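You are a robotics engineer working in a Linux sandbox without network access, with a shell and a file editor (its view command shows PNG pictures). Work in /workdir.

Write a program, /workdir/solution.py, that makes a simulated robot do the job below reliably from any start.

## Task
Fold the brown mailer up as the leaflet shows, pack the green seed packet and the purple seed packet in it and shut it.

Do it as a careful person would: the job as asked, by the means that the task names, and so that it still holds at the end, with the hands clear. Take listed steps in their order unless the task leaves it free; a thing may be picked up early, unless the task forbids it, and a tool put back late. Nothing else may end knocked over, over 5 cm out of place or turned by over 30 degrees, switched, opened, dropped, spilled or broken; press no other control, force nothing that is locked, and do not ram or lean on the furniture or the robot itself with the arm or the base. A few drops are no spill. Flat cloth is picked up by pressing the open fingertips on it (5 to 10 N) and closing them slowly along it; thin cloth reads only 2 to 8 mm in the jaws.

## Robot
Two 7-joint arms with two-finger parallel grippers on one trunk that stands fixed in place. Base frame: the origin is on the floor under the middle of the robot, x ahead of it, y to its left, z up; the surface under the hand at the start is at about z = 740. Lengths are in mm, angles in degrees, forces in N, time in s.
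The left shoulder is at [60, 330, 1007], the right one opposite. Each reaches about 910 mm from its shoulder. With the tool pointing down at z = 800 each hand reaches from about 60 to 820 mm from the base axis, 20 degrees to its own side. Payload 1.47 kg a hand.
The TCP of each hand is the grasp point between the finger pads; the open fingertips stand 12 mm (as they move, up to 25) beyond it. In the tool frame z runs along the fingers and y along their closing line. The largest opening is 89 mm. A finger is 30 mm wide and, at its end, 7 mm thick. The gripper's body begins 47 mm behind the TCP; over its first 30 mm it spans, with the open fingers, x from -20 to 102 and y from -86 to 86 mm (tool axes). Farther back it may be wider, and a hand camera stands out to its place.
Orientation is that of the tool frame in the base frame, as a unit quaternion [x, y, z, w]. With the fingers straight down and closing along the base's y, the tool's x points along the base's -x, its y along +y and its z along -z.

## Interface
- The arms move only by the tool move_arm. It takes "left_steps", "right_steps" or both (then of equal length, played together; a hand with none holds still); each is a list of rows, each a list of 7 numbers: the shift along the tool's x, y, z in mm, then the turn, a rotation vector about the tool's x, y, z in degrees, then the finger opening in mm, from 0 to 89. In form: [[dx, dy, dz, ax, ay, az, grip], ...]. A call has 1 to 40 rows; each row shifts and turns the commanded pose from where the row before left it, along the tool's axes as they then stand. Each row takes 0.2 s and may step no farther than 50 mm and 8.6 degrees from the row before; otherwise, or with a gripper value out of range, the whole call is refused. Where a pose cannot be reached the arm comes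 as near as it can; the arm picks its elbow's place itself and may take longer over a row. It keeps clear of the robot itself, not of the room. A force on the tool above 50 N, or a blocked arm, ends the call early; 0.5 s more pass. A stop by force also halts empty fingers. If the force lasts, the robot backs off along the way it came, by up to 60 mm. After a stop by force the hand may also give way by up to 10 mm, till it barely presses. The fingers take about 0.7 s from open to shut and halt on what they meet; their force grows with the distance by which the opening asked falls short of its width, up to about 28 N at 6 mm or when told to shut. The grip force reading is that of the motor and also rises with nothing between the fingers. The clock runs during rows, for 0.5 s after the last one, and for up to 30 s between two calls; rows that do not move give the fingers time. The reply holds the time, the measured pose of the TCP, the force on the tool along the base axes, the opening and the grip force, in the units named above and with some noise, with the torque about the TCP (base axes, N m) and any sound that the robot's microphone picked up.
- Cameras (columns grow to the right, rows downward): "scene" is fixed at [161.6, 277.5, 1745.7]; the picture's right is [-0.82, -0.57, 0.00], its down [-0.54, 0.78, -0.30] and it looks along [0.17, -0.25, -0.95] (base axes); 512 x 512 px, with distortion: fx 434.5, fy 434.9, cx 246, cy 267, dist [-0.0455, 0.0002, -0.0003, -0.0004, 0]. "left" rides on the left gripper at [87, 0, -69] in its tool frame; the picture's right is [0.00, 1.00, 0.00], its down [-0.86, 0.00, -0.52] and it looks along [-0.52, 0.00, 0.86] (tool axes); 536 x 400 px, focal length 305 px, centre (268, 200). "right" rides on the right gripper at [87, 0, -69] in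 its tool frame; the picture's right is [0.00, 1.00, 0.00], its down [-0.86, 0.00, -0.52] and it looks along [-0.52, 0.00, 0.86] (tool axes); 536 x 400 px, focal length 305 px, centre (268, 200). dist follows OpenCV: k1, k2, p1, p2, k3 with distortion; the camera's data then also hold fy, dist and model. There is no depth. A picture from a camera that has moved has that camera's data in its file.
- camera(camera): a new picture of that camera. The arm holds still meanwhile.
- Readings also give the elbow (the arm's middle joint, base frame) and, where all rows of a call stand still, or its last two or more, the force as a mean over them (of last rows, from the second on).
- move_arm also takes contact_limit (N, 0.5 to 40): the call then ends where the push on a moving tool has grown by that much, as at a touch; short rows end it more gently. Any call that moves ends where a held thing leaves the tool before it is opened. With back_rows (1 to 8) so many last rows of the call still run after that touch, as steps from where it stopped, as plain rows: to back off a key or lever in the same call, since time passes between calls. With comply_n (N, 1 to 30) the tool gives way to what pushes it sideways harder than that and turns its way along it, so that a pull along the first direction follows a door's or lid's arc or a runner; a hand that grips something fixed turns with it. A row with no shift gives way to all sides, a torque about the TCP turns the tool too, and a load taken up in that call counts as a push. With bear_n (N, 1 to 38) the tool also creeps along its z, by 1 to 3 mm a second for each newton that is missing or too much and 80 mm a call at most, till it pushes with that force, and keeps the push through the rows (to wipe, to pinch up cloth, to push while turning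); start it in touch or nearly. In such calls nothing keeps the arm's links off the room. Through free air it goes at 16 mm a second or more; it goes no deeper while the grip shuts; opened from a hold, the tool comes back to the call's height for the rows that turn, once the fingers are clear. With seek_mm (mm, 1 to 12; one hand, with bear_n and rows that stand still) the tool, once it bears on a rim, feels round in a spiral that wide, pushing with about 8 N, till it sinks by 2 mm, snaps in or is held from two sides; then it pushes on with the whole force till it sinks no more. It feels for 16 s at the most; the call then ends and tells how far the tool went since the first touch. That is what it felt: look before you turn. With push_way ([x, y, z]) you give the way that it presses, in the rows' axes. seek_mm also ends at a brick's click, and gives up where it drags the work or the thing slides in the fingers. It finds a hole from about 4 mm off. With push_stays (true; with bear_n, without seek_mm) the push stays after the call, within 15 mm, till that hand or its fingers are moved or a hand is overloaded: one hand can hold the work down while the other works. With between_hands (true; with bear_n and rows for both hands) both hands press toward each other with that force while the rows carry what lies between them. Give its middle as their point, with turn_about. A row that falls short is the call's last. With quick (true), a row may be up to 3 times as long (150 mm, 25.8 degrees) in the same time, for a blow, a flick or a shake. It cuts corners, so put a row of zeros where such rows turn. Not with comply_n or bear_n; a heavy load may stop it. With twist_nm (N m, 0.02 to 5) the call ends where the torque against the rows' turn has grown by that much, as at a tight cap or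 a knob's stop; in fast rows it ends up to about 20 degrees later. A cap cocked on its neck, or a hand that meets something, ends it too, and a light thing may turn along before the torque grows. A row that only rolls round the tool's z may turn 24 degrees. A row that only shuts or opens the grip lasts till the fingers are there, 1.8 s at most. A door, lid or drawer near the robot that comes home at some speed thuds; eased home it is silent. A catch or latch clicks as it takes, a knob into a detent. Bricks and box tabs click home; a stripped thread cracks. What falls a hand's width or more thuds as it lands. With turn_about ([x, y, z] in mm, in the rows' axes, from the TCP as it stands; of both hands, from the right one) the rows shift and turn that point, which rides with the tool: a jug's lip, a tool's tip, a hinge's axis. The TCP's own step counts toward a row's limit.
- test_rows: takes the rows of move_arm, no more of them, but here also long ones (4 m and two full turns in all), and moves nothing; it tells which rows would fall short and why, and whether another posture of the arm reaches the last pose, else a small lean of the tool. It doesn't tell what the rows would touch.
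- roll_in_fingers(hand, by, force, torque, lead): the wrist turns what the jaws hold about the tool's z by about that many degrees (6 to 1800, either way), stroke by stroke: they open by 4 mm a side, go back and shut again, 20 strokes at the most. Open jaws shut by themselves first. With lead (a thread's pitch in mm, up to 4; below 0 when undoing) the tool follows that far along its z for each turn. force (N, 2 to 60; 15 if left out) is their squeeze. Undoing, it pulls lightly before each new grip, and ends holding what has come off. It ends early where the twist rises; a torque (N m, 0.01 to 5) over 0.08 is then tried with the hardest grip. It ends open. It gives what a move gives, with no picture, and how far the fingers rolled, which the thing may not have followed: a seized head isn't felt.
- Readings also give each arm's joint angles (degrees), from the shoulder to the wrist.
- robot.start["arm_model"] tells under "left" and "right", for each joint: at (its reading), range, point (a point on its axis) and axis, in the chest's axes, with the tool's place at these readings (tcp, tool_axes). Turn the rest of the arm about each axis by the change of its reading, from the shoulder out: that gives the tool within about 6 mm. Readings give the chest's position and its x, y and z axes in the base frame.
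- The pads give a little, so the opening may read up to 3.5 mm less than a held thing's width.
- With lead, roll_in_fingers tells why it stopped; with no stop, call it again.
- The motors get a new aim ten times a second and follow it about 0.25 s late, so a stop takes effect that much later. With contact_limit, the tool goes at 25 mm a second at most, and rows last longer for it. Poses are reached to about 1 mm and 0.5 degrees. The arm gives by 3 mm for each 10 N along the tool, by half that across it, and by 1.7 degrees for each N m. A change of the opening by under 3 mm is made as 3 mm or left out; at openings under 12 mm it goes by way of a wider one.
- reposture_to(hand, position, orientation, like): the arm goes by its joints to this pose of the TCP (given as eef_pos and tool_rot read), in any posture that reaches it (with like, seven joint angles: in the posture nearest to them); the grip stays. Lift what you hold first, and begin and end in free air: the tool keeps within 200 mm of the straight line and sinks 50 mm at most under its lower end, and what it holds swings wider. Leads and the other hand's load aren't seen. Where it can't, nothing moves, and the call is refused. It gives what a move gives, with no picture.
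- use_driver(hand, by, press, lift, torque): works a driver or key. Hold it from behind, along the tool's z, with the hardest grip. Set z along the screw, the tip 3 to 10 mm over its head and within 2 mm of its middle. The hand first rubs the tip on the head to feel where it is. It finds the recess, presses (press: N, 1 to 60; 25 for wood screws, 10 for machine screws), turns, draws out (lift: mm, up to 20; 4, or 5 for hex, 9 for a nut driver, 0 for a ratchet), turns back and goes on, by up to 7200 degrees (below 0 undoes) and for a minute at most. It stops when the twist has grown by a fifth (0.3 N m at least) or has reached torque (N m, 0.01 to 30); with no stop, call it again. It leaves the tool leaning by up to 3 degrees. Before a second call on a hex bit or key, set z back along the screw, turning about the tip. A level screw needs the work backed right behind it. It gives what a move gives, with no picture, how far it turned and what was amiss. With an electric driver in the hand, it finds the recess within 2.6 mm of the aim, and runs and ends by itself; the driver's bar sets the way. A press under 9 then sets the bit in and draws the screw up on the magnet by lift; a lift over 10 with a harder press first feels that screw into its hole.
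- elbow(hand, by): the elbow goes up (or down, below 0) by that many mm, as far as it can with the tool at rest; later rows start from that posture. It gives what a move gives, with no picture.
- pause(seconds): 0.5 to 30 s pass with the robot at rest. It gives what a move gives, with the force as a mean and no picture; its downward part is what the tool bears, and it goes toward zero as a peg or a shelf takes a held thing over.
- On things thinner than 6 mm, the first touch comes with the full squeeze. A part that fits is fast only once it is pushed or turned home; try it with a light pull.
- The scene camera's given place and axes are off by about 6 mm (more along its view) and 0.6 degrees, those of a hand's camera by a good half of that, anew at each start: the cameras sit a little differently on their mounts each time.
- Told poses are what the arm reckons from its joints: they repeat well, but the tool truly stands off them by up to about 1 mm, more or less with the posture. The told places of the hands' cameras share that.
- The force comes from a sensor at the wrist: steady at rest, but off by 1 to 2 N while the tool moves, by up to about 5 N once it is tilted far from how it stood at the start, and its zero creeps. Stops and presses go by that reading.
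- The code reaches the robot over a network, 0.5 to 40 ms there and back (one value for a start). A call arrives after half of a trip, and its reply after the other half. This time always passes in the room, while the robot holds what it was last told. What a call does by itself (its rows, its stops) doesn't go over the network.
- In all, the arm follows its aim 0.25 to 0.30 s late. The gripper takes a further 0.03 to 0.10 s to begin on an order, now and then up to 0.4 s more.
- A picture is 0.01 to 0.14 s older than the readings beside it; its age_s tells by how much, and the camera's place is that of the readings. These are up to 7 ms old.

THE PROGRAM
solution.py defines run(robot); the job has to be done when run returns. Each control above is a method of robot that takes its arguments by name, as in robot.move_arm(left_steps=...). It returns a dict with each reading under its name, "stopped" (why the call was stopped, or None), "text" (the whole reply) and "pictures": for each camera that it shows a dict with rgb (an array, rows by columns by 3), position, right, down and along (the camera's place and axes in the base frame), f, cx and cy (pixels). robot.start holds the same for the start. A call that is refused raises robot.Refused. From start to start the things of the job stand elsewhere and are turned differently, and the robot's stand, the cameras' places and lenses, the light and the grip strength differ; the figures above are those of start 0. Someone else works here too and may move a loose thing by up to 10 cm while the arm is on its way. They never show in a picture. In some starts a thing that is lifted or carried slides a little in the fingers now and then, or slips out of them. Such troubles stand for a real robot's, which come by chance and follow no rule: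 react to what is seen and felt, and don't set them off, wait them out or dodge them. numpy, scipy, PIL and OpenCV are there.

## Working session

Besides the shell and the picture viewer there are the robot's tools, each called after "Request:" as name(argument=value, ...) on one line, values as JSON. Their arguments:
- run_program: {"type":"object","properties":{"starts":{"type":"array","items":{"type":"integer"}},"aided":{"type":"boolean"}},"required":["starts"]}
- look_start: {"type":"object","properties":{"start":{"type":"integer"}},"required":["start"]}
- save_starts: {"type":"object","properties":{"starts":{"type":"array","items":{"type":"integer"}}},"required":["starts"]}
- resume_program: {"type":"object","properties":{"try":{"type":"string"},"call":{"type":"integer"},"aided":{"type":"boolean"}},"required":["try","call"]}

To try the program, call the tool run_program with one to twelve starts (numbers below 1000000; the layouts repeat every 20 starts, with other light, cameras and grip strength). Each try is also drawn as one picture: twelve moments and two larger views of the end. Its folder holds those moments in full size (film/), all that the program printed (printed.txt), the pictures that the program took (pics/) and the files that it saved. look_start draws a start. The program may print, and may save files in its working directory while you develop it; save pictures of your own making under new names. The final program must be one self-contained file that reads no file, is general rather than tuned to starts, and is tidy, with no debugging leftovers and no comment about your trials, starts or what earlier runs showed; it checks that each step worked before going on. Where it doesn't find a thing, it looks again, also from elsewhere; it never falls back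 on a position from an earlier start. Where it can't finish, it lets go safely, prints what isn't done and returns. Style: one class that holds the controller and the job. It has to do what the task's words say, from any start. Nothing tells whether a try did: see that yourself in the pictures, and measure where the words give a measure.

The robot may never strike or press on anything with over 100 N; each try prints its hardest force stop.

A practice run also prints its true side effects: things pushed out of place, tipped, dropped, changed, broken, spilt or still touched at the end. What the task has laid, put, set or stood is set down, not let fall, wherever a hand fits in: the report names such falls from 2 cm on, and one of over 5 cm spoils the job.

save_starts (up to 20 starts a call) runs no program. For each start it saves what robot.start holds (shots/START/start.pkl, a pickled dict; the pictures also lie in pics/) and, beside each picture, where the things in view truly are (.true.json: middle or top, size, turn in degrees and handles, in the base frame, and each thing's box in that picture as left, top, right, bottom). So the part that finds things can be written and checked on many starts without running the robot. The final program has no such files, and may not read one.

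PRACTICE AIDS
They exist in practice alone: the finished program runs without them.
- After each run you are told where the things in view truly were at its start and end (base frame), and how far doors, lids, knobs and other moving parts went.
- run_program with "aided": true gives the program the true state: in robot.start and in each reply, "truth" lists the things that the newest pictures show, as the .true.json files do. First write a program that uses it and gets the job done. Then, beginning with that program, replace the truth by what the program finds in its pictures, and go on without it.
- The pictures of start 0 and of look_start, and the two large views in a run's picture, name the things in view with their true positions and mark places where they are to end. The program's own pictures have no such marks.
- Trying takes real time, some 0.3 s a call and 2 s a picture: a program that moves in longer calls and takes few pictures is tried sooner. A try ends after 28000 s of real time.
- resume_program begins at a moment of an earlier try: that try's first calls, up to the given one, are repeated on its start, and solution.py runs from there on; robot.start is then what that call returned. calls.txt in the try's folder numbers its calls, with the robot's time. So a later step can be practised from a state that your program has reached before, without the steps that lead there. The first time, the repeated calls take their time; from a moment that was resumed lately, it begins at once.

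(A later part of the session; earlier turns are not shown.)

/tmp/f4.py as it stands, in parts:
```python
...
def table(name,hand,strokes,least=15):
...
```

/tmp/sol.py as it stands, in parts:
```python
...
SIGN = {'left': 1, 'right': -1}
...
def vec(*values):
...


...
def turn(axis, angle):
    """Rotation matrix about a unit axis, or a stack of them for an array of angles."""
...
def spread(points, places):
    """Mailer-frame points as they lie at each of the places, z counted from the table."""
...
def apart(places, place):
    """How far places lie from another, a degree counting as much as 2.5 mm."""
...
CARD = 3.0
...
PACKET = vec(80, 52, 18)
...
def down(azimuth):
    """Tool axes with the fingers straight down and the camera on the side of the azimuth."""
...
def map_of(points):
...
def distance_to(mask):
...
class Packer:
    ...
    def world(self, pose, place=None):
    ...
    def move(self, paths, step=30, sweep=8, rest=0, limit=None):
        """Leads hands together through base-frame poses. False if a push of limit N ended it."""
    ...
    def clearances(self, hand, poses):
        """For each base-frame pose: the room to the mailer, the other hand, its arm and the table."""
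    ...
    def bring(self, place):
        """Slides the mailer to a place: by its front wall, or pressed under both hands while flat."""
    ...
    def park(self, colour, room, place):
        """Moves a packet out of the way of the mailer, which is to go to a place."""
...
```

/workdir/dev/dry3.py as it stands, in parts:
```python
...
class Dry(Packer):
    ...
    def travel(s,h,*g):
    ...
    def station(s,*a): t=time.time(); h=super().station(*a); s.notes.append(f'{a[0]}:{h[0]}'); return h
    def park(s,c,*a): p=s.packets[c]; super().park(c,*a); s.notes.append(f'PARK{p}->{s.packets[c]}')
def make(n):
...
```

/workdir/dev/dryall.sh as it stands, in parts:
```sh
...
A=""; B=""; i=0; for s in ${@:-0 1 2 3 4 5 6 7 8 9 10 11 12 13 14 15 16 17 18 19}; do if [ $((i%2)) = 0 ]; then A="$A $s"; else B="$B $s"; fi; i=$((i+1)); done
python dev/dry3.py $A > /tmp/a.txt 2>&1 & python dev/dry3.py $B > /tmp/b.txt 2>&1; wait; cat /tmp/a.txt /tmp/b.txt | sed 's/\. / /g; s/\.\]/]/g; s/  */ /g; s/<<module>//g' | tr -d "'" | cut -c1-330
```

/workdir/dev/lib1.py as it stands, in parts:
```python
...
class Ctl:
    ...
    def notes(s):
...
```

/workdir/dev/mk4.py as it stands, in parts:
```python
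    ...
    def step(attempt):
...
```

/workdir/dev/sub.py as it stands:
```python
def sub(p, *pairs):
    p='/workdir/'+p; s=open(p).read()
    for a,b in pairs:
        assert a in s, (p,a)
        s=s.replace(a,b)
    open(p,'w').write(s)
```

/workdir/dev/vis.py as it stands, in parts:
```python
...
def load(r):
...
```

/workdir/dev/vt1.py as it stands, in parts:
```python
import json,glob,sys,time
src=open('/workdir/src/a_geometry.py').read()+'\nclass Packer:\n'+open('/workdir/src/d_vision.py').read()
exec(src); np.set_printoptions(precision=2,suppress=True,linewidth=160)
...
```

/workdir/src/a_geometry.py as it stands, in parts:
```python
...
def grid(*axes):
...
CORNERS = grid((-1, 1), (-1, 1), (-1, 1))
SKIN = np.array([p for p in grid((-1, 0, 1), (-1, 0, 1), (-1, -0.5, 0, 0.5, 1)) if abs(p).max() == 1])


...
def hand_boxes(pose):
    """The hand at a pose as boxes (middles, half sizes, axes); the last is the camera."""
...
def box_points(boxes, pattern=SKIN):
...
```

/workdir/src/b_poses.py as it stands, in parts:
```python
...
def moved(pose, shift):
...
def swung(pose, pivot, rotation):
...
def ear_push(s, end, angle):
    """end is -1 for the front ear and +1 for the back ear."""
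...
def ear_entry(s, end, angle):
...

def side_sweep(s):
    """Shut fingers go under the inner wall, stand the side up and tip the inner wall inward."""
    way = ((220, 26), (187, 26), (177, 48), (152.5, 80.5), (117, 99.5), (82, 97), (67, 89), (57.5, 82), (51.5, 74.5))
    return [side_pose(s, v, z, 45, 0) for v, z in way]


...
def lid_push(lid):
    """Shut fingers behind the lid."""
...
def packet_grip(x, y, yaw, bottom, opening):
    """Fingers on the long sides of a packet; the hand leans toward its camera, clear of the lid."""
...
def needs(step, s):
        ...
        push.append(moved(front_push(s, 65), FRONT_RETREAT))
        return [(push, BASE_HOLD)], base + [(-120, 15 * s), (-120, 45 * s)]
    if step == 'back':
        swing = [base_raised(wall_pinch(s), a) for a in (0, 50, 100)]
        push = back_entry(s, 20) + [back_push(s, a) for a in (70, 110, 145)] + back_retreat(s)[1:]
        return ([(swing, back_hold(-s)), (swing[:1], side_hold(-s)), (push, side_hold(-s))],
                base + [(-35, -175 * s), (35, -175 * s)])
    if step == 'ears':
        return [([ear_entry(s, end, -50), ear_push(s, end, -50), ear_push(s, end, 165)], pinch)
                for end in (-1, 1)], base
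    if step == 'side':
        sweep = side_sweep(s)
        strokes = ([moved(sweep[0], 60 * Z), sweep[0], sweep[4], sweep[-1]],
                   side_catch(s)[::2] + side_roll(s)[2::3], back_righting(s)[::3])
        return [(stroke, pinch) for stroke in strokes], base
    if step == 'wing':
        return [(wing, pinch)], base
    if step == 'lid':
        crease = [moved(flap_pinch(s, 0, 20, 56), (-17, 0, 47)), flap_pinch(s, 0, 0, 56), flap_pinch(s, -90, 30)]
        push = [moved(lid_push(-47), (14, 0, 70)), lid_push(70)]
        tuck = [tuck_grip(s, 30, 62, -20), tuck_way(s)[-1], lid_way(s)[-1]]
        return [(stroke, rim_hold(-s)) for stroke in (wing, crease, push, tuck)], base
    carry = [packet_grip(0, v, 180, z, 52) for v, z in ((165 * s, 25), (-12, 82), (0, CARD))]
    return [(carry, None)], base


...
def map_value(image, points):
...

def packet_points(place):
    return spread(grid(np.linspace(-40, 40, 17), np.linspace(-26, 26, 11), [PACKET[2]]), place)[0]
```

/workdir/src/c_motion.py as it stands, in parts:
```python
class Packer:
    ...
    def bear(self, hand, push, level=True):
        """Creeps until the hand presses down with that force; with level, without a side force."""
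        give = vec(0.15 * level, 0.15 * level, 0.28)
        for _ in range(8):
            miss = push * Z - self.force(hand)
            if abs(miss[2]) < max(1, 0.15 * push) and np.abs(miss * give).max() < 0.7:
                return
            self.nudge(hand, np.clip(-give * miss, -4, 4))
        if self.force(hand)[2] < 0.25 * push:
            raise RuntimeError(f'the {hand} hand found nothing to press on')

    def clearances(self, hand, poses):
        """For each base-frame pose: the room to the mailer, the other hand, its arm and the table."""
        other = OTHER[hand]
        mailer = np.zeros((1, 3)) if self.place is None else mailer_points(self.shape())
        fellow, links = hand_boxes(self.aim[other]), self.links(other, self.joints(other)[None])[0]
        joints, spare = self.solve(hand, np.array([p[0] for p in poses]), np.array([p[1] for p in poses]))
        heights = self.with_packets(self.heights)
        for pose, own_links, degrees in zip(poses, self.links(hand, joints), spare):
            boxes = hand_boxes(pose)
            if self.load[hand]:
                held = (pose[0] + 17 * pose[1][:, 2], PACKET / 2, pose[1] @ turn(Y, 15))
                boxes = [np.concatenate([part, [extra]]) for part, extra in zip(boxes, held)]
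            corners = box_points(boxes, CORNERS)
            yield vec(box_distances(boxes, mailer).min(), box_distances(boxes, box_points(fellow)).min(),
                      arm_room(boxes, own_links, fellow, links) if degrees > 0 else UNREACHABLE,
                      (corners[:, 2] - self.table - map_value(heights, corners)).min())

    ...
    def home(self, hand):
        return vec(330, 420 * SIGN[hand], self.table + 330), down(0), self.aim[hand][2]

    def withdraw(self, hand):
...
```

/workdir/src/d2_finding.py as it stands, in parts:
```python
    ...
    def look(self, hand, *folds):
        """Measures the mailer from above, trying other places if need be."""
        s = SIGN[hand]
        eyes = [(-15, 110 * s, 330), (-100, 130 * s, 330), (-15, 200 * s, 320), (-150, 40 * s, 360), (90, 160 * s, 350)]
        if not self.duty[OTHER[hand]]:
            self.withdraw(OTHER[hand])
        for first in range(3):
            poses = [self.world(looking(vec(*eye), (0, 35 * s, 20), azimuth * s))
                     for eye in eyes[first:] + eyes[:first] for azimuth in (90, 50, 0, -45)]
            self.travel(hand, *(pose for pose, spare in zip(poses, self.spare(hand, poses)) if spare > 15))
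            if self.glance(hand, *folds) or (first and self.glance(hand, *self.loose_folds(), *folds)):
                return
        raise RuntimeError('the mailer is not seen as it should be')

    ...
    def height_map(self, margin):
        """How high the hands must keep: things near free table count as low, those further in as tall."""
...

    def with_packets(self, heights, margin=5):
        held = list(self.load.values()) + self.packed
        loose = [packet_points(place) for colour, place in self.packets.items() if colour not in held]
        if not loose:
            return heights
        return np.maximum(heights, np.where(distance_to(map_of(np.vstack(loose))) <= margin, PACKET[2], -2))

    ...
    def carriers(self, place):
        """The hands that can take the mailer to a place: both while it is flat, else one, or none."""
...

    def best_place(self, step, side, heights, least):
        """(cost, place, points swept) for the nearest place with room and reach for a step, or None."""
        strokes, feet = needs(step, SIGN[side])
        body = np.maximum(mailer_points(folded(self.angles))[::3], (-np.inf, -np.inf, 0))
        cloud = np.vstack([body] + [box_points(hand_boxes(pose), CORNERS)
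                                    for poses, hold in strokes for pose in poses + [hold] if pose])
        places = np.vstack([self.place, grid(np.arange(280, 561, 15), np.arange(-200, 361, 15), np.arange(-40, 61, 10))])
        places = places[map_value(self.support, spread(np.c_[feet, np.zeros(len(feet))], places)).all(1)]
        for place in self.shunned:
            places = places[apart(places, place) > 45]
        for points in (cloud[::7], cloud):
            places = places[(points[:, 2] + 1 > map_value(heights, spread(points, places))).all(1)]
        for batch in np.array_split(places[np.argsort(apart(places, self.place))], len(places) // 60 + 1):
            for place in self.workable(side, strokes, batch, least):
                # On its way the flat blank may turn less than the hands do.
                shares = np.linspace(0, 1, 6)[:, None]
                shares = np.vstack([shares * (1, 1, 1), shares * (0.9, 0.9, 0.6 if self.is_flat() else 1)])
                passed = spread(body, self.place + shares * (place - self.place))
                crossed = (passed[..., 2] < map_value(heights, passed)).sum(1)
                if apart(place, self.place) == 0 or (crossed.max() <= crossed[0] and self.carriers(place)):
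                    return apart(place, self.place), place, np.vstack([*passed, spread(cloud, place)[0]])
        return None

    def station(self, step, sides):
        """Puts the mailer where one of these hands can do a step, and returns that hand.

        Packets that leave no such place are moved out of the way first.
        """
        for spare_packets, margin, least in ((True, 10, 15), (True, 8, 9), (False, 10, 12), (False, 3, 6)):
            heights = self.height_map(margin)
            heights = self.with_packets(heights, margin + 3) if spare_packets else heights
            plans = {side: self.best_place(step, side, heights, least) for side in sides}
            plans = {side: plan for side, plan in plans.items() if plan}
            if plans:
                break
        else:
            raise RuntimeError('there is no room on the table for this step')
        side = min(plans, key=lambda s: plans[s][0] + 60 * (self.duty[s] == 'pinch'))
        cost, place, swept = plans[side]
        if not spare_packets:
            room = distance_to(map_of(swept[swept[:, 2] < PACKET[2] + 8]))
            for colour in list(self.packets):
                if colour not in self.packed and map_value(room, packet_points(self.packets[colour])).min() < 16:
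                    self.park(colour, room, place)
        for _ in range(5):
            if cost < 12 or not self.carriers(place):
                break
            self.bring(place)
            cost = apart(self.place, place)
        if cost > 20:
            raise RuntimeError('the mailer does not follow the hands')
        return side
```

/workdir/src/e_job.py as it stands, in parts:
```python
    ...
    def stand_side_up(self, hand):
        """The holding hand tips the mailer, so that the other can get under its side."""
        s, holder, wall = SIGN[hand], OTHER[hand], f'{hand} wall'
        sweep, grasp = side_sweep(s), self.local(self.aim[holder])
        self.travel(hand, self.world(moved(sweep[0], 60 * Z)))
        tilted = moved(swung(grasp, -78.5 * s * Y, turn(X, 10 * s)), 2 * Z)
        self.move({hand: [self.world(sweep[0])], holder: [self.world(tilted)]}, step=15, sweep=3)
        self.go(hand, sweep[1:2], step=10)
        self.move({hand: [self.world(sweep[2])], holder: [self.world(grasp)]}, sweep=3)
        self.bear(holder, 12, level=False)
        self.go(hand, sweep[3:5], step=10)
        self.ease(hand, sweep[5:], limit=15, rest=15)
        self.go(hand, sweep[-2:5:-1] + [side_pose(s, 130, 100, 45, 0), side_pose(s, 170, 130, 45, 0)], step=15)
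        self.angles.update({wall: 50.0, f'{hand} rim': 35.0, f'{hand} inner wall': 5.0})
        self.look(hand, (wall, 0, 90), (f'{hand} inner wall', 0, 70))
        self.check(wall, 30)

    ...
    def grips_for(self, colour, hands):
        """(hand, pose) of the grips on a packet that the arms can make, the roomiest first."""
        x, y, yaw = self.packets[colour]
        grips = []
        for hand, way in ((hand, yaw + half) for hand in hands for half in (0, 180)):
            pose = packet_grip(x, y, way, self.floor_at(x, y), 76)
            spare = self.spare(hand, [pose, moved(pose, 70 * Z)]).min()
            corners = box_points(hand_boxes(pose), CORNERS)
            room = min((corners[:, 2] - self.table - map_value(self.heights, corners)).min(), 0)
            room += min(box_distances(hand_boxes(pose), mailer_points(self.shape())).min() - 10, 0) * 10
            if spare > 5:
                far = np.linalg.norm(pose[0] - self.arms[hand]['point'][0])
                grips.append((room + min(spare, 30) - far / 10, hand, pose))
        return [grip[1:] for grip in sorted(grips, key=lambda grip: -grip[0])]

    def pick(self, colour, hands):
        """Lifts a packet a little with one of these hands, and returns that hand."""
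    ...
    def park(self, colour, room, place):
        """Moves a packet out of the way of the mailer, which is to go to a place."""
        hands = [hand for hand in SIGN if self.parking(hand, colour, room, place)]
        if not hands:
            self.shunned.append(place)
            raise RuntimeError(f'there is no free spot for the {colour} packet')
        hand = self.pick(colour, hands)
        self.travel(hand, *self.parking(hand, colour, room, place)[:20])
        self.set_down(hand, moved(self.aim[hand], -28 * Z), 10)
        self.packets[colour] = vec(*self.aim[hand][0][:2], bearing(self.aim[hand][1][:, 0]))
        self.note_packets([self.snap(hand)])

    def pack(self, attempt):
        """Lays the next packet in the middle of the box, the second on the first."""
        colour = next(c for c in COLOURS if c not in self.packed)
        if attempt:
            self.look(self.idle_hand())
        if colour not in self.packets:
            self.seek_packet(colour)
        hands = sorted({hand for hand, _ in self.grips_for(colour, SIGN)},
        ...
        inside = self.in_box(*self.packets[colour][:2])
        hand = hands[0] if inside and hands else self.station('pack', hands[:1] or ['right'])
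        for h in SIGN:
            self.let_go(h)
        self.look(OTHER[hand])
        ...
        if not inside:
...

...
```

```bash
cd /workdir; python - <<'E'
exec(open('/workdir/dev/sub.py').read())
sub('src/a_geometry.py',
('''SKIN = np.array([p for p in grid((-1, 0, 1), (-1, 0, 1), (-1, -0.5, 0, 0.5, 1)) if abs(p).max() == 1])
''','''SKIN = np.array([p for p in grid((-1, 0, 1), *[(-1, -0.5, 0, 0.5, 1)] * 2) if abs(p).max() == 1])
'''))
sub('src/b_poses.py',
('''def packet_points(place):''','''def underside(points):
    """The lowest of the points over each square of a grid."""
    points = points[np.argsort(points[:, 2])]
    return points[np.unique(np.round(points[:, :2] / 8), axis=0, return_index=True)[1]]


def packet_points(place):'''),
('''        return [([ear_entry(s, end, -50), ear_push(s, end, -50), ear_push(s, end, 165)], pinch)
''','''        return [([ear_entry(s, end, -50)] + [ear_push(s, end, a) for a in (-50, 0, 45, 165)], pinch)
'''))
sub('src/d2_finding.py',
('''        cloud = np.vstack([body] + [box_points(hand_boxes(pose), CORNERS)
                                    for poses, hold in strokes for pose in poses + [hold] if pose])
''','''        cloud = underside(np.vstack([body] + [box_points(hand_boxes(pose))
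                                              for poses, hold in strokes for pose in poses + [hold] if pose]))
'''),
('''        for points in (cloud[::7], cloud):''','''        for points in (cloud[::41], cloud[::7], cloud):'''))
sub('src/c_motion.py',
('''            corners = box_points(boxes, CORNERS)
''','''            skin = box_points(boxes)
'''),
('''(corners[:, 2] - self.table - map_value(heights, corners)).min())''','''(skin[:, 2] - self.table - map_value(heights, skin)).min())'''))
sub('src/e_job.py',
('''            corners = box_points(hand_boxes(pose), CORNERS)
            room = min((corners[:, 2] - self.table - map_value(self.heights, corners)).min(), 0)
''','''            skin = box_points(hand_boxes(pose))
            room = min((skin[:, 2] - self.table - map_value(self.heights, skin)).min(), 0)
'''))
E
time bash dev/dryall.sh
```

```text
--- 0 [304 152 -1] IK right 1 3 [ 37.8 58.2 0 22.7 15.9 111.8 142.1] [call, move, travel, travel]
 [325 145 0]lr front:r [385 190 -10]r back:r ears:l [400 190 0]r ears:r [400 205 -40]l side:l [400 220 -10]l side:r pack:r pack:r [400 115 20]l lid:r wing:l lid:r {arm: (1, call<set_grip<pinch)} t=777 cpu=48
--- 2 [457 101 26] [460 130 10]lr front:r back:l ears:r [460 115 0]l ears:l [460 160 -10]r side:r [535 -5 30]l side:l [550 -5 50]r pack:r pack:r [550 40 10]r lid:l wing:r lid:l {} t=768 cpu=44
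--- 4 [373 126 12] IK right 0 10 [ 56.4 22 0 129 -33.2 5 -141.1] [call, move, stand_side_up, fold_side]
 front:r back:l [400 145 10]l ears:r [400 115 0]l ears:l [400 145 -10]r side:r [415 160 -40]l side:l pack:r pack:r [430 100 10]l lid:r wing:l lid:r {} t=747 cpu=41
--- 6 [354 115 -20] [355 100 -20]lr front:r [355 100 0]l back:l [370 100 0]l ears:r [415 70 0]l ears:l [475 85 -20]r side:r [535 -5 30]l side:l [550 70 10]r pack:r pack:r [505 25 0]l lid:l wing:r lid:l {leaflet: (10, call<tip_lid<shut)} t=793 cpu=39
--- 8 [431 212 7] IK right 1 3 [ 36.1 58.1 0 22.7 15.5 112.5 140.5] [call, move, travel, travel]
 front:r [415 205 10]l back:l ears:r ears:l [415 205 -10]r side:r [430 205 -40]l side:l pack:r pack:r [430 100 10]l lid:r wing:l lid:r {} t=734 cpu=40
--- 10 [436 16 -13] front:r [400 25 0]l back:l ears:r [415 25 0]l ears:l [475 85 -20]r side:r [535 -5 30]l side:l [550 70 10]r pack:r pack:r lid:l wing:r lid:l {divider: (12, call<stand_side_up<fold_side)} t=741 cpu=37
--- 12 [486 199 -30] [460 220 10]lr front:r [460 205 0]l back:l ears:r [520 190 50]r ears:l [430 220 -10]r side:r [475 220 -40]l side:l pack:r pack:r [430 100 10]l lid:r wing:l lid:r {divider: (12, call<stand_side_up<fold_side)} t=785 cpu=44
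--- 14 [407 93 -28] [400 100 -10]lr front:r [400 100 0]l back:l ears:r [415 70 0]l ears:l [475 85 -20]r side:r [535 -5 30]l side:l [550 70 10]r pack:r pack:r lid:l wing:r lid:l {rest: (12, call<pick<pack), brush: (9, call<pick<pack)} t=771 cpu=35
--- 16 [494 169 -3] [475 175 10]lr front:r [460 145 10]l back:l ears:r ears:l [460 160 -10]r side:r [475 220 -40]l side:l pack:r pack:r [430 100 10]l lid:r wing:l lid:r {divider: (12, call<stand_side_up<fold_side)} t=757 cpu=43
--- 18 [428 153 -24] [430 160 0]lr front:r back:l ears:r [430 115 0]l ears:l [430 145 -10]r side:r [535 -5 30]l side:l [550 10 50]r pack:r pack:r [550 40 10]r lid:l wing:r lid:l {} t=773 cpu=36
--- 1 [348 59 -11] from [-49 -63.6 118.1] [ 37 -33.5 0 169.8 18.4 34 122.6] to [112 -70.7 98.5] (array([[ 26.7, 9 , 0 , 127.1, -9.2, 57.1, -25.3]]), array([52.1])) [ 31.4 490.4 435.1 92.3] [ -5.7 439.4 467.3 80.4] other [-96.7 490.7 330 ] {left: None, right: None}
 from [-49 -63.6 118.1] [ 37 -33.5 0 169.8 18.4 34 122.6] to [112 -70.7 138.5] (array([[ 26.9, 5 , 0 , 124.7, -8.6, 63.4, -26.3]]), array([56.3])) [ 31.4 490.4 435.1 92.3] [ -4.7 439 459.3 120.4] other [-96.7 490.7 330 ] {left: None, right: None}
 FAIL fold the first side the right hand finds no free way travel:907 < travel:45 < pick:1797 < park:1867 < park:52 < station:1419 < station:51 < take_up:1613 < fold_side:1655
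 front:r [355 55 0]l back:l [340 70 0]l ears:r [340 -80 -10]l ears:l {} t=298 cpu=28
--- 3 [352 25 36] [355 25 20]lr front:l [355 25 10]r back:r [415 25 0]r ears:l ears:r [475 85 -20]l side:r [550 -35 30]l side:l [550 70 10]r pack:r pack:r [505 25 0]l lid:l wing:r lid:l {brush: (11, call<pick<pack), leaflet: (10, call<tip_lid<shut)} t=775 cpu=49
--- 5 [425 211 32] [430 235 20]lr front:r [400 235 0]l back:l ears:r [385 220 0]l ears:l [370 220 0]r side:r [430 220 -40]l side:l pack:r pack:r [430 100 10]l lid:r wing:l lid:r {divider: (10, call<stand_side_up<fold_side)} t=775 cpu=47
--- 7 [341 143 2] IK right 1 3 [ 37.8 58.2 0 22.7 15.9 111.8 142.1] [call, move, travel, travel]
 front:r [385 190 -10]r back:r ears:l [400 220 0]r ears:r [400 220 -40]l side:l [400 220 -10]l side:r pack:r pack:r [400 115 20]l lid:r wing:l lid:r {arm: (1, call<set_grip<pinch)} t=754 cpu=41
--- 9 [308 130 12] IK right 0 10 [ 56.5 22 0 128.9 -33.3 5 -141 ] [call, move, stand_side_up, fold_side]
 [325 130 10]lr front:r [340 130 0]r back:l [370 85 -10]l ears:r [400 100 0]l ears:l [400 145 -10]r side:r [415 160 -40]l side:l pack:r pack:r [430 100 10]l lid:r wing:l lid:r {rest: (5, call<pick<pack), brush: (2, call<pick<pack)} t=794 cpu=40
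--- 11 [420 81 -29] [415 85 -10]lr front:r [400 85 0]l back:l ears:r [415 70 0]l ears:l [475 85 -20]r side:r [535 -5 30]l side:l [550 70 10]r pack:r pack:r lid:l wing:r lid:l {brush: (11, call<pick<pack)} t=773 cpu=39
--- 13 [366 72 10] [370 70 0]lr front:r back:l [385 70 0]l ears:r [415 25 0]l ears:l [475 85 -20]r side:r [550 -35 30]l side:l [550 70 10]r pack:r pack:r [505 25 0]l lid:l wing:r lid:l {leaflet: (10, call<tip_lid<shut)} t=799 cpu=36
--- 15 [470 44 61] [385 40 20]lr front:l [415 40 10]r back:l [460 55 10]l ears:r [460 25 0]l ears:l [475 -80 20]r side:l [550 -5 -30]r side:r pack:r pack:r [550 -35 -10]r lid:r wing:l lid:r {} t=788 cpu=31
--- 17 [439 147 60] [460 175 10]lr front:r PARK[397 -29 76]->[ 362.8 -205 -60.5] [445 160 10]l back:l ears:r [415 115 0]l ears:l [415 145 -10]r side:r [475 220 -40]l side:l pack:r pack:r [430 100 10]l lid:r wing:l lid:r {brush: (11, call<set_grip<set_down)} t=794 cpu=43
--- 19 [499 180 42] IK right 0 10 [ 56.5 22 0 129 -33.2 5 -141 ] [call, move, stand_side_up, fold_side]
 [475 205 20]lr front:r [430 190 10]l back:l ears:r ears:l [430 190 -10]r side:r [415 160 -40]l side:l pack:r pack:r [430 100 10]l lid:r wing:l lid:r {} t=760 cpu=34
real	6m47.816s
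user	12m23.633s
sys	0m25.559s
```

```bash
cd /workdir; python - <<'E'
exec(open('/workdir/dev/sub.py').read())
s=open('src/d2_finding.py').read()
i=s.index('    def station(self, step, sides):')
s=s[:i]+'''    def plan(self, step, sides, wanted):
        """(hand, place, points swept) for a step: with wide margins and the packets spared, if that can be."""
        for spare_packets, margin, least in ((True, 10, 15), (True, 8, 9), (False, 10, 12), (False, 3, 6)):
            heights = self.height_map(margin)
            if spare_packets:
                heights = self.with_packets(heights, margin + 3)
            plans = {side: self.best_place(step, side, heights, least, wanted) for side in sides}
            plans = {side: plan for side, plan in plans.items() if plan}
            if plans:
                side = min(plans, key=lambda s: apart(plans[s][0], self.place) + 60 * (self.duty[s] == 'pinch'))
                return side, *plans[side]
        raise RuntimeError('there is no room on the table for this step')

    def station(self, step, sides, wanted=None):
        """Puts the mailer where one of these hands can do a step, and returns that hand.

        Packets that leave no such place are moved out of the way first. Around a wanted packet
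        there is room left for a hand.
        """
        for _ in range(4):
            side, place, swept = self.plan(step, sides, wanted)
            room = distance_to(map_of(swept[swept[:, 2] < PACKET[2]]))
            in_way = [colour for colour in self.loose_packets()
                      if colour != wanted and map_value(room, packet_points(self.packets[colour])).min() < 8]
            if not in_way:
                break
            self.park(in_way[0], room, place)
        else:
            raise RuntimeError('the packets stay in the way')
        for _ in range(5):
            if apart(self.place, place) < 12 or not self.carriers(place):
                break
            self.bring(place)
        if apart(self.place, place) > 20:
            raise RuntimeError('the mailer does not follow the hands')
        return side
'''
open('src/d2_finding.py','w').write(s)
sub('src/d2_finding.py',
('''    def best_place(self, step, side, heights, least):
        """(cost, place, points swept) for''','''    def best_place(self, step, side, heights, least, wanted):
        """(place, points swept) for'''),
('''        for points in (cloud[::41], cloud[::7], cloud):''','''        if wanted:
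            room = distance_to(map_of(packet_points(self.packets[wanted])))
            places = places[map_value(room, spread(body, places)).min(1) > 65]
        for points in (cloud[::41], cloud[::7], cloud):'''),
('''                    return apart(place, self.place), place, np.vstack([*passed, spread(cloud, place)[0]])
''','''                    return place, np.vstack([*passed[crossed > crossed[0] - 1], spread(cloud, place)[0]])
'''.replace('passed[crossed > crossed[0] - 1]','passed')),
('''    def with_packets(self, heights, margin=5):
        held = list(self.load.values()) + self.packed
        loose = [packet_points(place) for colour, place in self.packets.items() if colour not in held]
''','''    def loose_packets(self):
        return [colour for colour in self.packets if colour not in self.packed and colour not in self.load.values()]

    def with_packets(self, heights, margin=5):
        loose = [packet_points(self.packets[colour]) for colour in self.loose_packets()]
'''))
E
grep -n "in_box" src/*.py
```

```text
src/d2_finding.py:163:    def in_box(self, x, y):
src/d2_finding.py:168:        return self.table + self.in_box(x, y) * (CARD + PACKET[2] * len(self.packed))
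src/d2_finding.py:182:            if sum(sample(view[key], ring) for key in ('table', 'card')).mean() < 0.5 and not self.in_box(x, y):
src/d2_finding.py:191:                if match > (0.7 if self.in_box(x, y) else 0.84):
src/e_job.py:455:        inside = self.in_box(*self.packets[colour][:2])
```

```bash
cd /workdir; python - <<'E'
exec(open('/workdir/dev/sub.py').read())
sub('src/d2_finding.py',
('''        """(hand, place, points swept) for a step: with wide margins and the packets spared, if that can be."""''',
 '''        """(hand, place, map of the distance from what is swept, packets in the way) for a step."""'''),
('''                return side, *plans[side]
''','''                place, swept = plans[side]
                room = distance_to(map_of(swept[swept[:, 2] < PACKET[2] + 8]))
                return side, place, room, [colour for colour in self.loose_packets() if not spare_packets
                                           and map_value(room, packet_points(self.packets[colour])).min() < 16]
'''),
('''            side, place, swept = self.plan(step, sides, wanted)
            room = distance_to(map_of(swept[swept[:, 2] < PACKET[2]]))
            in_way = [colour for colour in self.loose_packets()
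                      if colour != wanted and map_value(room, packet_points(self.packets[colour])).min() < 8]
''','''            side, place, room, in_way = self.plan(step, sides, wanted)
'''))
sub('src/e_job.py',
('''        hand = self.pick(colour, hands)
        self.travel(hand, *self.parking''','''        if all(next(self.clearances(hand, [grip]))[0] < 8 for hand, grip in self.grips_for(colour, hands)):
            self.station('make way', ['left'], colour)
            return
        hand = self.pick(colour, hands)
        self.travel(hand, *self.parking'''),
('''self.station('pack', hands[:1] or ['right'])''','''self.station('pack', hands[:1] or ['right'], colour)'''))
sub('src/b_poses.py',
('''    carry = [packet_grip(0, v, 180, z, 52) for v, z in ((165 * s, 25), (-12, 82), (0, CARD))]
    return [(carry, None)], base
''','''    if step == 'pack':
        return [([packet_grip(0, v, 180, z, 52) for v, z in ((165 * s, 25), (-12, 82), (0, CARD))], None)], base
    return [], base
'''),
('''        return [(stroke, pinch) for stroke in strokes], base
''','''        return [(sweep[:1], tipped(pinch, s))] + [(stroke, pinch) for stroke in strokes], base
'''),
('''def side_sweep(s):''','''def tipped(pinch, s):
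    """The pinch on the front wall, with the mailer tipped so that the side s is off the table."""
    return moved(swung(pinch, -78.5 * s * Y, turn(X, 10 * s)), 2 * Z)


def side_sweep(s):'''))
sub('src/e_job.py',
('''        tilted = moved(swung(grasp, -78.5 * s * Y, turn(X, 10 * s)), 2 * Z)
        self.move({hand: [self.world(sweep[0])], holder: [self.world(tilted)]}, step=15, sweep=3)
''','''        self.move({hand: [self.world(sweep[0])], holder: [self.world(tipped(grasp, s))]}, step=15, sweep=3)
'''))
sub('dev/dry3.py',("""s.notes.append(f'PARK{p}->{s.packets[c]}')""","""s.notes.append(f'PARK{p}->{s.packets[c]}')"""))
E
time bash dev/dryall.sh 1 4 9 17 19 12
```

```text
--- 1 [348 59 -11] front:r [355 55 0]l back:l [340 70 0]l ears:r [340 -80 -10]l ears:l [295 -65 -20]l make way:l PARK[ 435 -174 238]->[ 435 -174 238] [490 115 -20]l side:r [550 -35 30]l side:l [550 70 10]r pack:r pack:r [505 25 0]l lid:l wing:r lid:l {leaflet: (10, call<tip_lid<shut)} t=779 cpu=42
--- 9 [308 130 12] [325 130 10]lr front:r [340 130 0]r back:l [370 85 -10]l ears:r [400 100 0]l ears:l [400 145 -10]r side:r [535 100 40]l side:l [505 145 20]r pack:r pack:r [445 85 10]l lid:r wing:l lid:r {rest: (5, call<pick<pack), brush: (2, call<pick<pack)} t=818 cpu=39
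--- 19 [499 180 42] [475 205 20]lr front:r [430 190 10]l back:l ears:r ears:l [430 190 -10]r side:r [475 220 -40]l side:l pack:r pack:r [430 100 10]l lid:r wing:l lid:r {divider: (7, call<stand_side_up<fold_side)} t=757 cpu=46
--- 4 [373 126 12] front:r back:l [400 145 10]l ears:r [400 115 0]l ears:l [400 145 -10]r side:r [535 -5 30]l side:l [550 70 10]r pack:r pack:r [520 40 0]l lid:l wing:r lid:l {leaflet: (-2, call<tip_lid<shut)} t=762 cpu=35
--- 17 [439 147 60] [460 175 10]lr front:r PARK[397 -29 76]->[ 362.8 -205 -60.5] [445 160 10]l back:l ears:r [415 115 0]l ears:l [415 145 -10]r side:r [475 220 -40]l side:l pack:r pack:r [430 100 10]l lid:r wing:l lid:r {brush: (11, call<set_grip<set_down)} t=794 cpu=41
--- 12 [486 199 -30] [460 220 10]lr front:r [460 205 0]l back:l ears:r [520 190 50]r ears:l [430 220 -10]r side:r [475 220 -40]l side:l pack:r pack:r [430 100 10]l lid:r wing:l lid:r {divider: (12, call<stand_side_up<fold_side)} t=785 cpu=47
real	2m7.538s
user	3m59.865s
sys	0m7.238s
```

```bash
cd /workdir; python - <<'E'
exec(open('/workdir/dev/sub.py').read())
sub('src/b_poses.py',
('''        push = [moved(lid_push(-47), (14, 0, 70)), lid_push(70)]
''','''        push = [moved(lid_push(-47), (14, 0, z)) for z in (70, 0)] + [lid_push(70)]
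'''))
E
time bash dev/dryall.sh > /tmp/dry.txt; cut -c1-300 /tmp/dry.txt
```

```text
--- 0 [304 152 -1] IK right 1 3 [ 37.8 58.2 0 22.7 15.9 111.8 142.1] [call, move, travel, travel]
 from [ -5.8 -165 56.5] [ 68.9 27.2 0 110 -18.8 49.4 -57.9] to [-17.8 -0 110.5] (array([[ 66.5, 58.9, 0 , 46.8, -14.6, 79 , -70.1]]), array([24.8])) [ 38.8 162 152 31.9] [22.4 -4.1 64.2 85.9] other [-153.3 73.7 330 ] {left: None, right: None}
 FAIL pack the green packet the right hand finds no free way travel:913 < travel:45 < lay_in:1925 < pack:1912
 [325 145 0]lr front:r [385 190 -10]r back:r ears:l [400 190 0]r ears:r [400 220 -10]l side:r [400 265 -40]l side:l pack:r {} t=556 cpu=27
--- 2 [457 101 26] [460 130 10]lr front:r back:l ears:r [460 115 0]l ears:l [460 160 -10]r side:r [535 -5 30]l side:l [550 -5 50]r pack:r [535 25 60]r pack:r [550 40 10]r lid:l wing:r lid:l {} t=780 cpu=39
--- 4 [373 126 12] front:r back:l [400 145 10]l ears:r [400 115 0]l ears:l [400 145 -10]r side:r [535 -5 30]l side:l [550 70 10]r pack:r pack:r [520 40 0]l lid:l wing:r lid:l {leaflet: (-2, call<tip_lid<shut)} t=762 cpu=38
--- 6 [354 115 -20] [355 100 -20]lr front:r [355 100 0]l back:l [370 100 0]l ears:r [415 70 0]l ears:l [475 85 -20]r side:r [535 -5 30]l side:l [550 70 10]r pack:r pack:r [505 25 0]l lid:l wing:r lid:l {leaflet: (10, call<tip_lid<shut)} t=793 cpu=37
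--- 8 [431 212 7] IK right 1 3 [ 36.1 58.1 0 22.7 15.5 112.5 140.5] [call, move, travel, travel]
 front:r [415 205 10]l back:l ears:r ears:l [415 205 -10]r side:r [430 265 -40]l side:l pack:r pack:r [430 100 10]l lid:r wing:l lid:r {gap: (4, call<lay_in<pack), divider: (8, call<stand_side_up<fold_side)} t=733 cpu=57
--- 10 [436 16 -13] front:r [400 25 0]l back:l ears:r [415 25 0]l ears:l [475 85 -20]r side:r [535 -5 30]l side:l [550 70 10]r pack:r pack:r lid:l wing:r lid:l {divider: (12, call<stand_side_up<fold_side)} t=741 cpu=41
--- 12 [486 199 -30] [460 220 10]lr front:r [460 205 0]l back:l ears:r [520 190 50]r ears:l [430 220 -10]r side:r [475 220 -40]l side:l pack:r pack:r [430 100 10]l lid:r wing:l lid:r {divider: (12, call<stand_side_up<fold_side)} t=785 cpu=51
--- 14 [407 93 -28] [400 100 -10]lr front:r [400 100 0]l back:l ears:r [415 70 0]l ears:l [475 85 -20]r side:r [535 -5 30]l side:l [550 70 10]r pack:r pack:r lid:l wing:r lid:l {rest: (12, call<pick<pack), brush: (9, call<pick<pack)} t=771 cpu=35
--- 16 [494 169 -3] [475 175 10]lr front:r [460 145 10]l back:l ears:r ears:l [460 160 -10]r side:r [475 220 -40]l side:l pack:r pack:r [430 100 10]l lid:r wing:l lid:r {divider: (12, call<stand_side_up<fold_side)} t=757 cpu=44
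--- 18 [428 153 -24] [430 160 0]lr front:r back:l ears:r [430 115 0]l ears:l [430 145 -10]r side:r [535 -5 30]l side:l [550 10 50]r pack:r [550 55 60]r pack:r [550 55 10]r lid:l wing:r lid:l {leaflet: (12, call<pack)} t=786 cpu=36
--- 1 [348 59 -11] front:r [355 55 0]l back:l [340 70 0]l ears:r [340 -80 -10]l ears:l [295 -65 -20]l make way:l PARK[ 435 -174 238]->[ 435 -174 238] [490 115 -20]l side:r [550 -35 30]l side:l [550 70 10]r pack:r pack:r [505 25 0]l lid:l wing:r lid:l {leaflet: (10, call<tip_lid<shut)} t=779 cpu=44
--- 3 [352 25 36] [355 25 20]lr front:l [355 25 10]r back:r [415 25 0]r ears:l ears:r [475 85 -20]l side:r [550 -35 30]l side:l [550 70 10]r pack:r pack:r [505 25 0]l lid:l wing:r lid:l {brush: (11, call<pick<pack), leaflet: (10, call<tip_lid<shut)} t=775 cpu=38
--- 5 [425 211 32] [430 235 20]lr front:r [400 235 0]l back:l ears:r [385 220 0]l ears:l [370 220 0]r side:r [430 265 -40]l side:l pack:r pack:r [430 100 10]l lid:r wing:l lid:r {gap: (4, call<lay_in<pack), divider: (8, call<stand_side_up<fold_side)} t=775 cpu=54
--- 7 [341 143 2] IK right 1 3 [ 37.8 58.2 0 22.7 15.9 111.8 142.1] [call, move, travel, travel]
 from [ -5.8 -165 56.5] [ 68.9 27.2 0 109.9 -18.8 49.4 -57.9] to [-17.8 -0 110.5] (array([[ 66.5, 58.9, 0 , 46.8, -14.6, 79.1, -70.1]]), array([24.8])) [ 38.8 162 151.8 31.9] [22.4 -4.1 64.3 85.9] other [-153.3 73.7 330 ] {left: None, right: None}
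 FAIL pack the green packet the right hand finds no free way travel:913 < travel:45 < lay_in:1925 < pack:1912
 front:r [385 190 -10]r back:r ears:l [400 220 0]r ears:r [400 220 -10]l side:r [400 265 -40]l side:l pack:r {} t=526 cpu=28
--- 9 [308 130 12] [325 130 10]lr front:r [340 130 0]r back:l [370 85 -10]l ears:r [400 100 0]l ears:l [400 145 -10]r side:r [535 100 40]l side:l [505 145 20]r pack:r pack:r [445 85 10]l lid:r wing:l lid:r {rest: (5, call<pick<pack), brush: (2, call<pick<pack)} t=818 cpu=50
--- 11 [420 81 -29] [415 85 -10]lr front:r [400 85 0]l back:l ears:r [415 70 0]l ears:l [475 85 -20]r side:r [535 -5 30]l side:l [550 70 10]r pack:r pack:r lid:l wing:r lid:l {brush: (11, call<pick<pack)} t=773 cpu=41
--- 13 [366 72 10] [370 70 0]lr front:r back:l [385 70 0]l ears:r [415 25 0]l ears:l [475 85 -20]r side:r [550 -35 30]l side:l [550 70 10]r pack:r pack:r [505 25 0]l lid:l wing:r lid:l {leaflet: (10, call<tip_lid<shut)} t=799 cpu=39
--- 15 [470 44 61] [385 40 20]lr front:l [415 40 10]r back:l [460 55 10]l ears:r [460 25 0]l ears:l [475 -80 20]r side:l [550 -5 -30]r side:r pack:r pack:r [550 -35 -10]r lid:r wing:l lid:r {} t=788 cpu=33
--- 17 [439 147 60] [460 175 10]lr front:r PARK[397 -29 76]->[ 362.8 -205 -60.5] [445 160 10]l back:l ears:r [415 115 0]l ears:l [415 145 -10]r side:r [475 220 -40]l side:l pack:r pack:r [430 100 10]l lid:r wing:l lid:r {brush: (11, call<set_grip<set_down)} t=794 cpu=45
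--- 19 [499 180 42] [475 205 20]lr front:r [430 190 10]l back:l ears:r ears:l [430 190 -10]r side:r [475 220 -40]l side:l pack:r pack:r [430 100 10]l lid:r wing:l lid:r {divider: (7, call<stand_side_up<fold_side)} t=757 cpu=41
real	6m53.598s
user	12m53.334s
sys	0m24.469s
```

```bash
cd /workdir; grep -v "sees q=0.[789]" runs/078_start215/notes.txt | head -32 | cut -c1-190; sed -n '/== 7/,/== 8/p' runs/078_start214/notes.txt | cut -c1-190 | head -14
```

```text
== 0 find the mailer call 0 t=0 cpu=0
  calibrated table 740.0 [-0.  -1.7 -4.5 -0.1  0.3  0.2] [  0.7  -3.9 -13.2  -0.2  -0.3   0.1] q=0.93 at [469.2  44.7  61. ] err [-0.8  0.7  0. ] 
  packets {'green': array([ 631.5, -218.7,  128.5]), 'purple': array([ 343.5, -162.9,   31. ])} white {'left': array([1. , 0.9, 0.9]), 'right': array([1., 1., 1.])}
== 1 fold the front wall up call 39 t=56 cpu=3
  [39] bring [469.2  44.7  61. ] -> [445.  25.  10.] by ['left', 'right']
  [69] bring [462.2  28.3  29.6] -> [445.  25.  10.] by ['left', 'right']
  [101] bring [459.4  28.   24.3] -> [445.  25.  10.] by ['left', 'right']
  [131] bring [457.7  27.4  21.9] -> [445.  25.  10.] by ['left', 'right']
  [161] bring [454.2  26.6  17.6] -> [445.  25.  10.] by ['left', 'right']
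fold the front wall up: the right hand finds no free way
     travel:901 < hover:1430 < hold:1443 < fold_front:1528 [190]
  [197] bring [452.4  28.   14.1] -> [445.  55.   0.] by ['left', 'right']
  [224] bring [446.1  47.3   3.8] -> [445.  55.   0.] by ['left', 'right']
== 2 fold the back wall up call 313 t=427 cpu=9
  [319] bring [449.3  52.5   1.7] -> [445.  55.  10.] by ['left']
  [323] l sees q=0.61 at [449.9  51.4   1.4] err [-1.1 -1.6 -0.6] 
  [407] let_go<fold_back: stopped=stopped in row 3 (right hand): the held thing left the tool; the commanded pose is now the measured one  
== 3 turn the first two ears in call 409 t=572 cpu=13
  [409] bring [444.7  54.3  10.4] -> [460.  55.  10.] by ['left']
== 4 turn the other two ears in call 440 t=639 cpu=14
== 5 fold the first side call 472 t=705 cpu=16
  [472] bring [464.5  54.6  10.4] -> [475.  85. -20.] by ['right']
  [548] drag_tab_down<fold_side: stopped=None heard: click 
== 6 fold the second side call 573 t=871 cpu=23
  [573] bring [477.1  91.5 -20. ] -> [535.  -5.  30.] by ['left']
  [646] drag_tab_down<fold_side: stopped=None heard: click 
== 7 pack the green packet call 670 t=1028 cpu=29
  [670] bring [540.4  -9.   29.8] -> [550.  70.  10.] by ['right']
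  [698] in hand [-1.5  1.9] [(636.0, -220.0, 749.0, 128.0, 0), (344.0, -164.0, 749.0, 211.0, 0)]
  [707] in hand [-1.4  1.1] [(579.0, -93.0, 777.0, 190.0, 0), (344.0, -164.0, 749.0, 211.0, 0)]
  [711] r sees q=0.56 at [551.3  73.8   9.6] err [ 1.3  2.8 -0.4] 
  [713] in hand [-1.3  0.6] [(537.0, 67.0, 831.0, 190.0, 0), (344.0, -164.0, 749.0, 211.0, 0)]
== 7 pack the green packet call 512 t=814 cpu=26
  [521] l sees q=0.77 at [398.9 177.2 -39. ] err [ 0.9 -0.8  1. ] 
pack the green packet: the fingers missed the green packet
     pick:1808 < pack:1881 [528]
  [538] l sees q=0.81 at [399.  177.5 -39.1] err [ 1.  -0.5  0.9] 
  [542] l sees q=0.74 at [399.1 177.3 -39. ] err [ 1.1 -0.7  1. ] 
  [555] in hand [-0.3  2.4] [(375.0, -166.0, 749.0, 198.0, 0), (493.0, -173.0, 749.0, -62.0, 0)]
  [558] l sees q=0.79 at [399.1 177.2 -38.9] err [ 1.1 -0.8  1.1] 
  [564] in hand [-2.5  3.3] [(295.0, 49.0, 777.0, -39.0, 0), (493.0, -173.0, 749.0, -62.0, 0)]
  [568] r sees q=0.60 at [397.3 176.2 -39.1] err [-0.7 -1.8  0.9] 
  [570] in hand [-1.8  3. ] [(388.0, 185.0, 831.0, -39.0, 0), (493.0, -173.0, 749.0, -62.0, 0)]
  [579] r sees q=0.89 at [399.1 178.8 -39.3] err [1.1 0.8 0.7] 
== 8 pack the purple packet call 583 t=907 cpu=29
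```

```bash
cd /workdir; awk '$1>=60 && $1<=66 || $1>=92 && $1<=99 || $1>=123 && $1<=128' runs/078_start215/log.txt | cut -c1-200; grep -h "bring.*left', 'right" -A4 runs/07[678]*/notes.txt | grep -B0 "bring\|sees" | awk '/bring/{print; c=0; next} {c++; if(c==3||c==4) print}' | cut -c1-110 | head -40
```

```text
60 81s let_go<bring l [425.6 129.2 810.2] w0.0 F[0.  0.  0.1] | r [465.7 -77.3 767.2] w0.0 F[2.2 0.2 7.2]  
61 82s bear<let_go l [425.7 129.2 810. ] w0.0 F[-0.2  0.   0.1] | r [465.7 -77.3 767.2] w0.0 F[2.2 0.3 7.2]  
62 83s bear<let_go l [425.7 129.2 810. ] w0.0 F[ 0.1 -0.1 -0.1] | r [465.8 -77.2 767.1] w0.0 F[ 0.9 -0.3  6.1]  
63 84s let_go<bring l [425.8 129.2 809.9] w0.0 F[ 0.2  0.  -0.2] | r [463.5 -78.4 808.1] w0.0 F[ 0.  -0.2 -0.2]  
65 89s withdraw<look<bring<bring l [425.7 129.2 810. ] w0.0 F[0.  0.2 0.1] | r [ 332.7 -421.9 1069.5] w0.0 F[-0.2 -0.2 -0.3]  
92 121s let_go<bring l [426.4 127.7 809.1] w0.0 F[ 0.2 -0.1  0.1] | r [465.5 -77.2 767. ] w0.0 F[ 2.5 -1.1  6.2]  
93 122s bear<let_go l [425.9 127.7 808.8] w0.0 F[-0.2  0.2 -0.1] | r [465.5 -77.2 767. ] w0.0 F[ 1.8 -0.9  6.9]  
94 123s bear<let_go l [425.9 127.7 808.8] w0.0 F[-0.1  0.  -0.2] | r [465.5 -77.2 767. ] w0.0 F[ 0.9 -0.3  5.3]  
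95 124s let_go<bring l [426.  127.7 808.8] w0.0 F[ 0.   0.2 -0.1] | r [463.3 -78.4 808.2] w0.0 F[-0.3 -0.2 -0.3]  
97 129s withdraw<look<bring<bring l [426.  127.7 808.8] w0.0 F[0.2 0.2 0. ] | r [ 329.7 -421.  1068.8] w0.0 F[ 0.  -0.5 -0.3]  
99 134s travel<look<bring<bring l [425.9  70.1 978.2] w0.0 F[-0.6  0.  -0.3] | r [ 329.9 -420.6 1068.6] w0.0 F[-0.3 -0.7 -0.1]  
123 160s let_go<bring l [425.1 128.8 809.2] w0.0 F[ 0.1  0.  -0.3] | r [464.7 -77.4 766.8] w0.0 F[ 2.  -0.3  6.3]  
124 161s bear<let_go l [425.3 128.7 809.3] w0.0 F[ 0.   0.1 -0.2] | r [464.8 -77.4 766.8] w0.0 F[ 0.8 -0.8  5.5]  
125 162s let_go<bring l [425.3 128.7 809.2] w0.0 F[-0.1  0.  -0.1] | r [463.2 -77.9 809. ] w0.0 F[ 0.  -0.6  0.1]  
127 165s withdraw<look<bring<bring l [425.3 128.5 809.1] w0.0 F[ 0.1  0.2 -0.1] | r [ 331.3 -420.3 1068.6] w0.0 F[-0.4 -0.2 -0.4]  
  [40] bring [305.3 152.4  -0.9] -> [325. 145.  10.] by ['left', 'right']
  [72] bring [318.1 146.6   6.1] -> [325. 145.  10.] by ['left', 'right']
  [108] l sees q=0.75 at [326.  145.1   8.2] err [2.  0.1 0.2] 
  [118] r sees q=0.93 at [325.  146.4   7.7] err [ 1.   1.4 -0.3] 
  [39] bring [424.4 210.3  31.8] -> [430. 220.  20.] by ['left', 'right']
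  [76] l sees q=0.95 at [426.2 213.6  24.4] err [-2.8 -4.4 -0.6] 
  [87] r sees q=0.96 at [427.  219.7  24.5] err [-2.   1.7 -0.5] 
  [40] bring [308.3 130.6  11.6] -> [325. 130.  10.] by ['left', 'right']
  [79] l sees q=0.90 at [319.4 128.7  10.4] err [-2.6 -1.3 -0.6] 
  [88] r sees q=0.95 at [321.4 131.1  10.3] err [-0.6  1.1 -0.7] 
  [39] bring [438.3 147.3  60.1] -> [460. 175.  10.] by ['left', 'right']
  [67] bring [450.  169.6  26.8] -> [460. 175.  10.] by ['left', 'right']
  [95] bring [455.2 174.1  17. ] -> [460. 175.  10.] by ['left', 'right']
  [129] l sees q=0.88 at [457.9 171.8  13.1] err [-1.1 -2.2 -0.9] 
  [140] r sees q=0.97 at [458.9 174.4  13.3] err [-0.1  1.4 -0.7] 
  [39] bring [498.7 181.   42.1] -> [475. 205.  20.] by ['left', 'right']
  [73] bring [481.9 200.   26.9] -> [475. 205.  20.] by ['left', 'right']
  [107] l sees q=0.82 at [478.9 206.5  23.5] err [0.9 4.5 1.5] 
  [118] r sees q=0.96 at [478.5 203.2  22.5] err [-0.5  1.2  0.5] 
  [39] bring [456.3  99.8  25.4] -> [460. 130.  10.] by ['left', 'right']
  [70] bring [459.2 122.8  13.9] -> [460. 130.  10.] by ['left', 'right']
  [102] l sees q=0.88 at [463.9 123.4  10.5] err [ 1.9 -4.6 -1.5] 
  [113] r sees q=0.96 at [461.8 128.2  11.4] err [-1.2  0.2 -0.6] 
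  [39] bring [352.7  25.2  35.9] -> [355.  25.  20.] by ['left', 'right']
  [73] bring [353.1  24.7  26.5] -> [355.  25.  20.] by ['left', 'right']
  [104] r sees q=0.90 at [357.   25.9  22.7] err [ 1.   0.9 -0.3] 
  [116] l sees q=0.90 at [356.2  22.8  22.9] err [ 0.2 -2.2 -0.1] 
  [39] bring [353.8 115.1 -20.3] -> [355. 100. -20.] by ['left', 'right']
  [72] l sees q=0.94 at [353.4 103.6 -20.2] err [-2.6 -0.4 -0.2] 
  [83] r sees q=0.95 at [354.6 106.5 -20.2] err [-1.4  2.5 -0.2] 
  [39] bring [437.3  16.1 -13.1] -> [445.  25. -10.] by ['left', 'right']
  [76] l sees q=0.87 at [444.3  20.7 -11.4] err [ 2.3 -0.3  0.6] 
  [86] r sees q=0.92 at [442.9  22.9 -11.6] err [-0.1  1.9  0.4] 
  [39] bring [419.7  79.5 -29. ] -> [415.  85. -10.] by ['left', 'right']
  [68] bring [419.1  83.7 -17.7] -> [415.  85. -10.] by ['left', 'right']
  [99] l sees q=0.94 at [416.2  83.9 -13.7] err [-2.8 -1.1 -0.7] 
  [111] r sees q=0.90 at [419.4  83.9 -13.8] err [-0.6 -0.1  0.2] 
  [39] bring [486.3 198.2 -30.6] -> [445. 220.  10.] by ['left', 'right']
  [74] bring [465.9 217.4  -6.3] -> [445. 220.  10.] by ['left', 'right']
  [101] bring [458.9 220.2   0.7] -> [445. 220.  10.] by ['left', 'right']
```

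```bash
cd /workdir; python - <<'E'
exec(open('/workdir/dev/sub.py').read())
sub('src/c_motion.py',
('''        return vec(330, 420 * SIGN[hand], self.table + 330), down(0), self.aim[hand][2]
''','''        s = SIGN[hand]
        aside = 420 if self.place is None else max(420, s * self.place[1] + 280)
        return vec(330, aside * s, self.table + 330), down(0), self.aim[hand][2]
'''))
sub('src/d2_finding.py',
('''        for _ in range(5):
            if apart(self.place, place) < 12''','''        for _ in range(8):
            if apart(self.place, place) < 12'''))
E
time bash dev/dryall.sh 0 7 8 5; python dev/mk2.py fails=5
```

```text
--- 0 [304 152 -1] IK right 1 3 [ 37.8 58.2 0 22.7 15.9 111.8 142.1] [call, move, travel, travel]
 [325 145 0]lr front:r [385 190 -10]r back:r ears:l [400 190 0]r ears:r [400 220 -10]l side:r [400 265 -40]l side:l pack:r pack:r [430 100 10]l lid:r wing:l lid:r {arm: (9, call<pinch<bring)} t=767 cpu=41
--- 8 [431 212 7] IK right 1 3 [ 36.1 58.1 0 22.7 15.5 112.5 140.5] [call, move, travel, travel]
 front:r [415 205 10]l back:l ears:r ears:l [415 205 -10]r side:r [430 265 -40]l side:l pack:r pack:r [430 100 10]l lid:r wing:l lid:r {divider: (8, call<stand_side_up<fold_side)} t=737 cpu=49
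--- 7 [341 143 2] IK right 1 3 [ 37.8 58.2 0 22.7 15.9 111.8 142.1] [call, move, travel, travel]
 front:r [385 190 -10]r back:r ears:l [400 220 0]r ears:r [400 220 -10]l side:r [400 265 -40]l side:l pack:r pack:r [430 100 10]l lid:r wing:l lid:r {arm: (9, call<pinch<bring)} t=738 cpu=37
--- 5 [425 211 32] [430 235 20]lr front:r [400 235 0]l back:l ears:r [385 220 0]l ears:l [370 220 0]r side:r [430 265 -40]l side:l pack:r pack:r [430 100 10]l lid:r wing:l lid:r {divider: (8, call<stand_side_up<fold_side)} t=779 cpu=50
real	1m30.838s
user	2m47.170s
sys	0m6.321s
```

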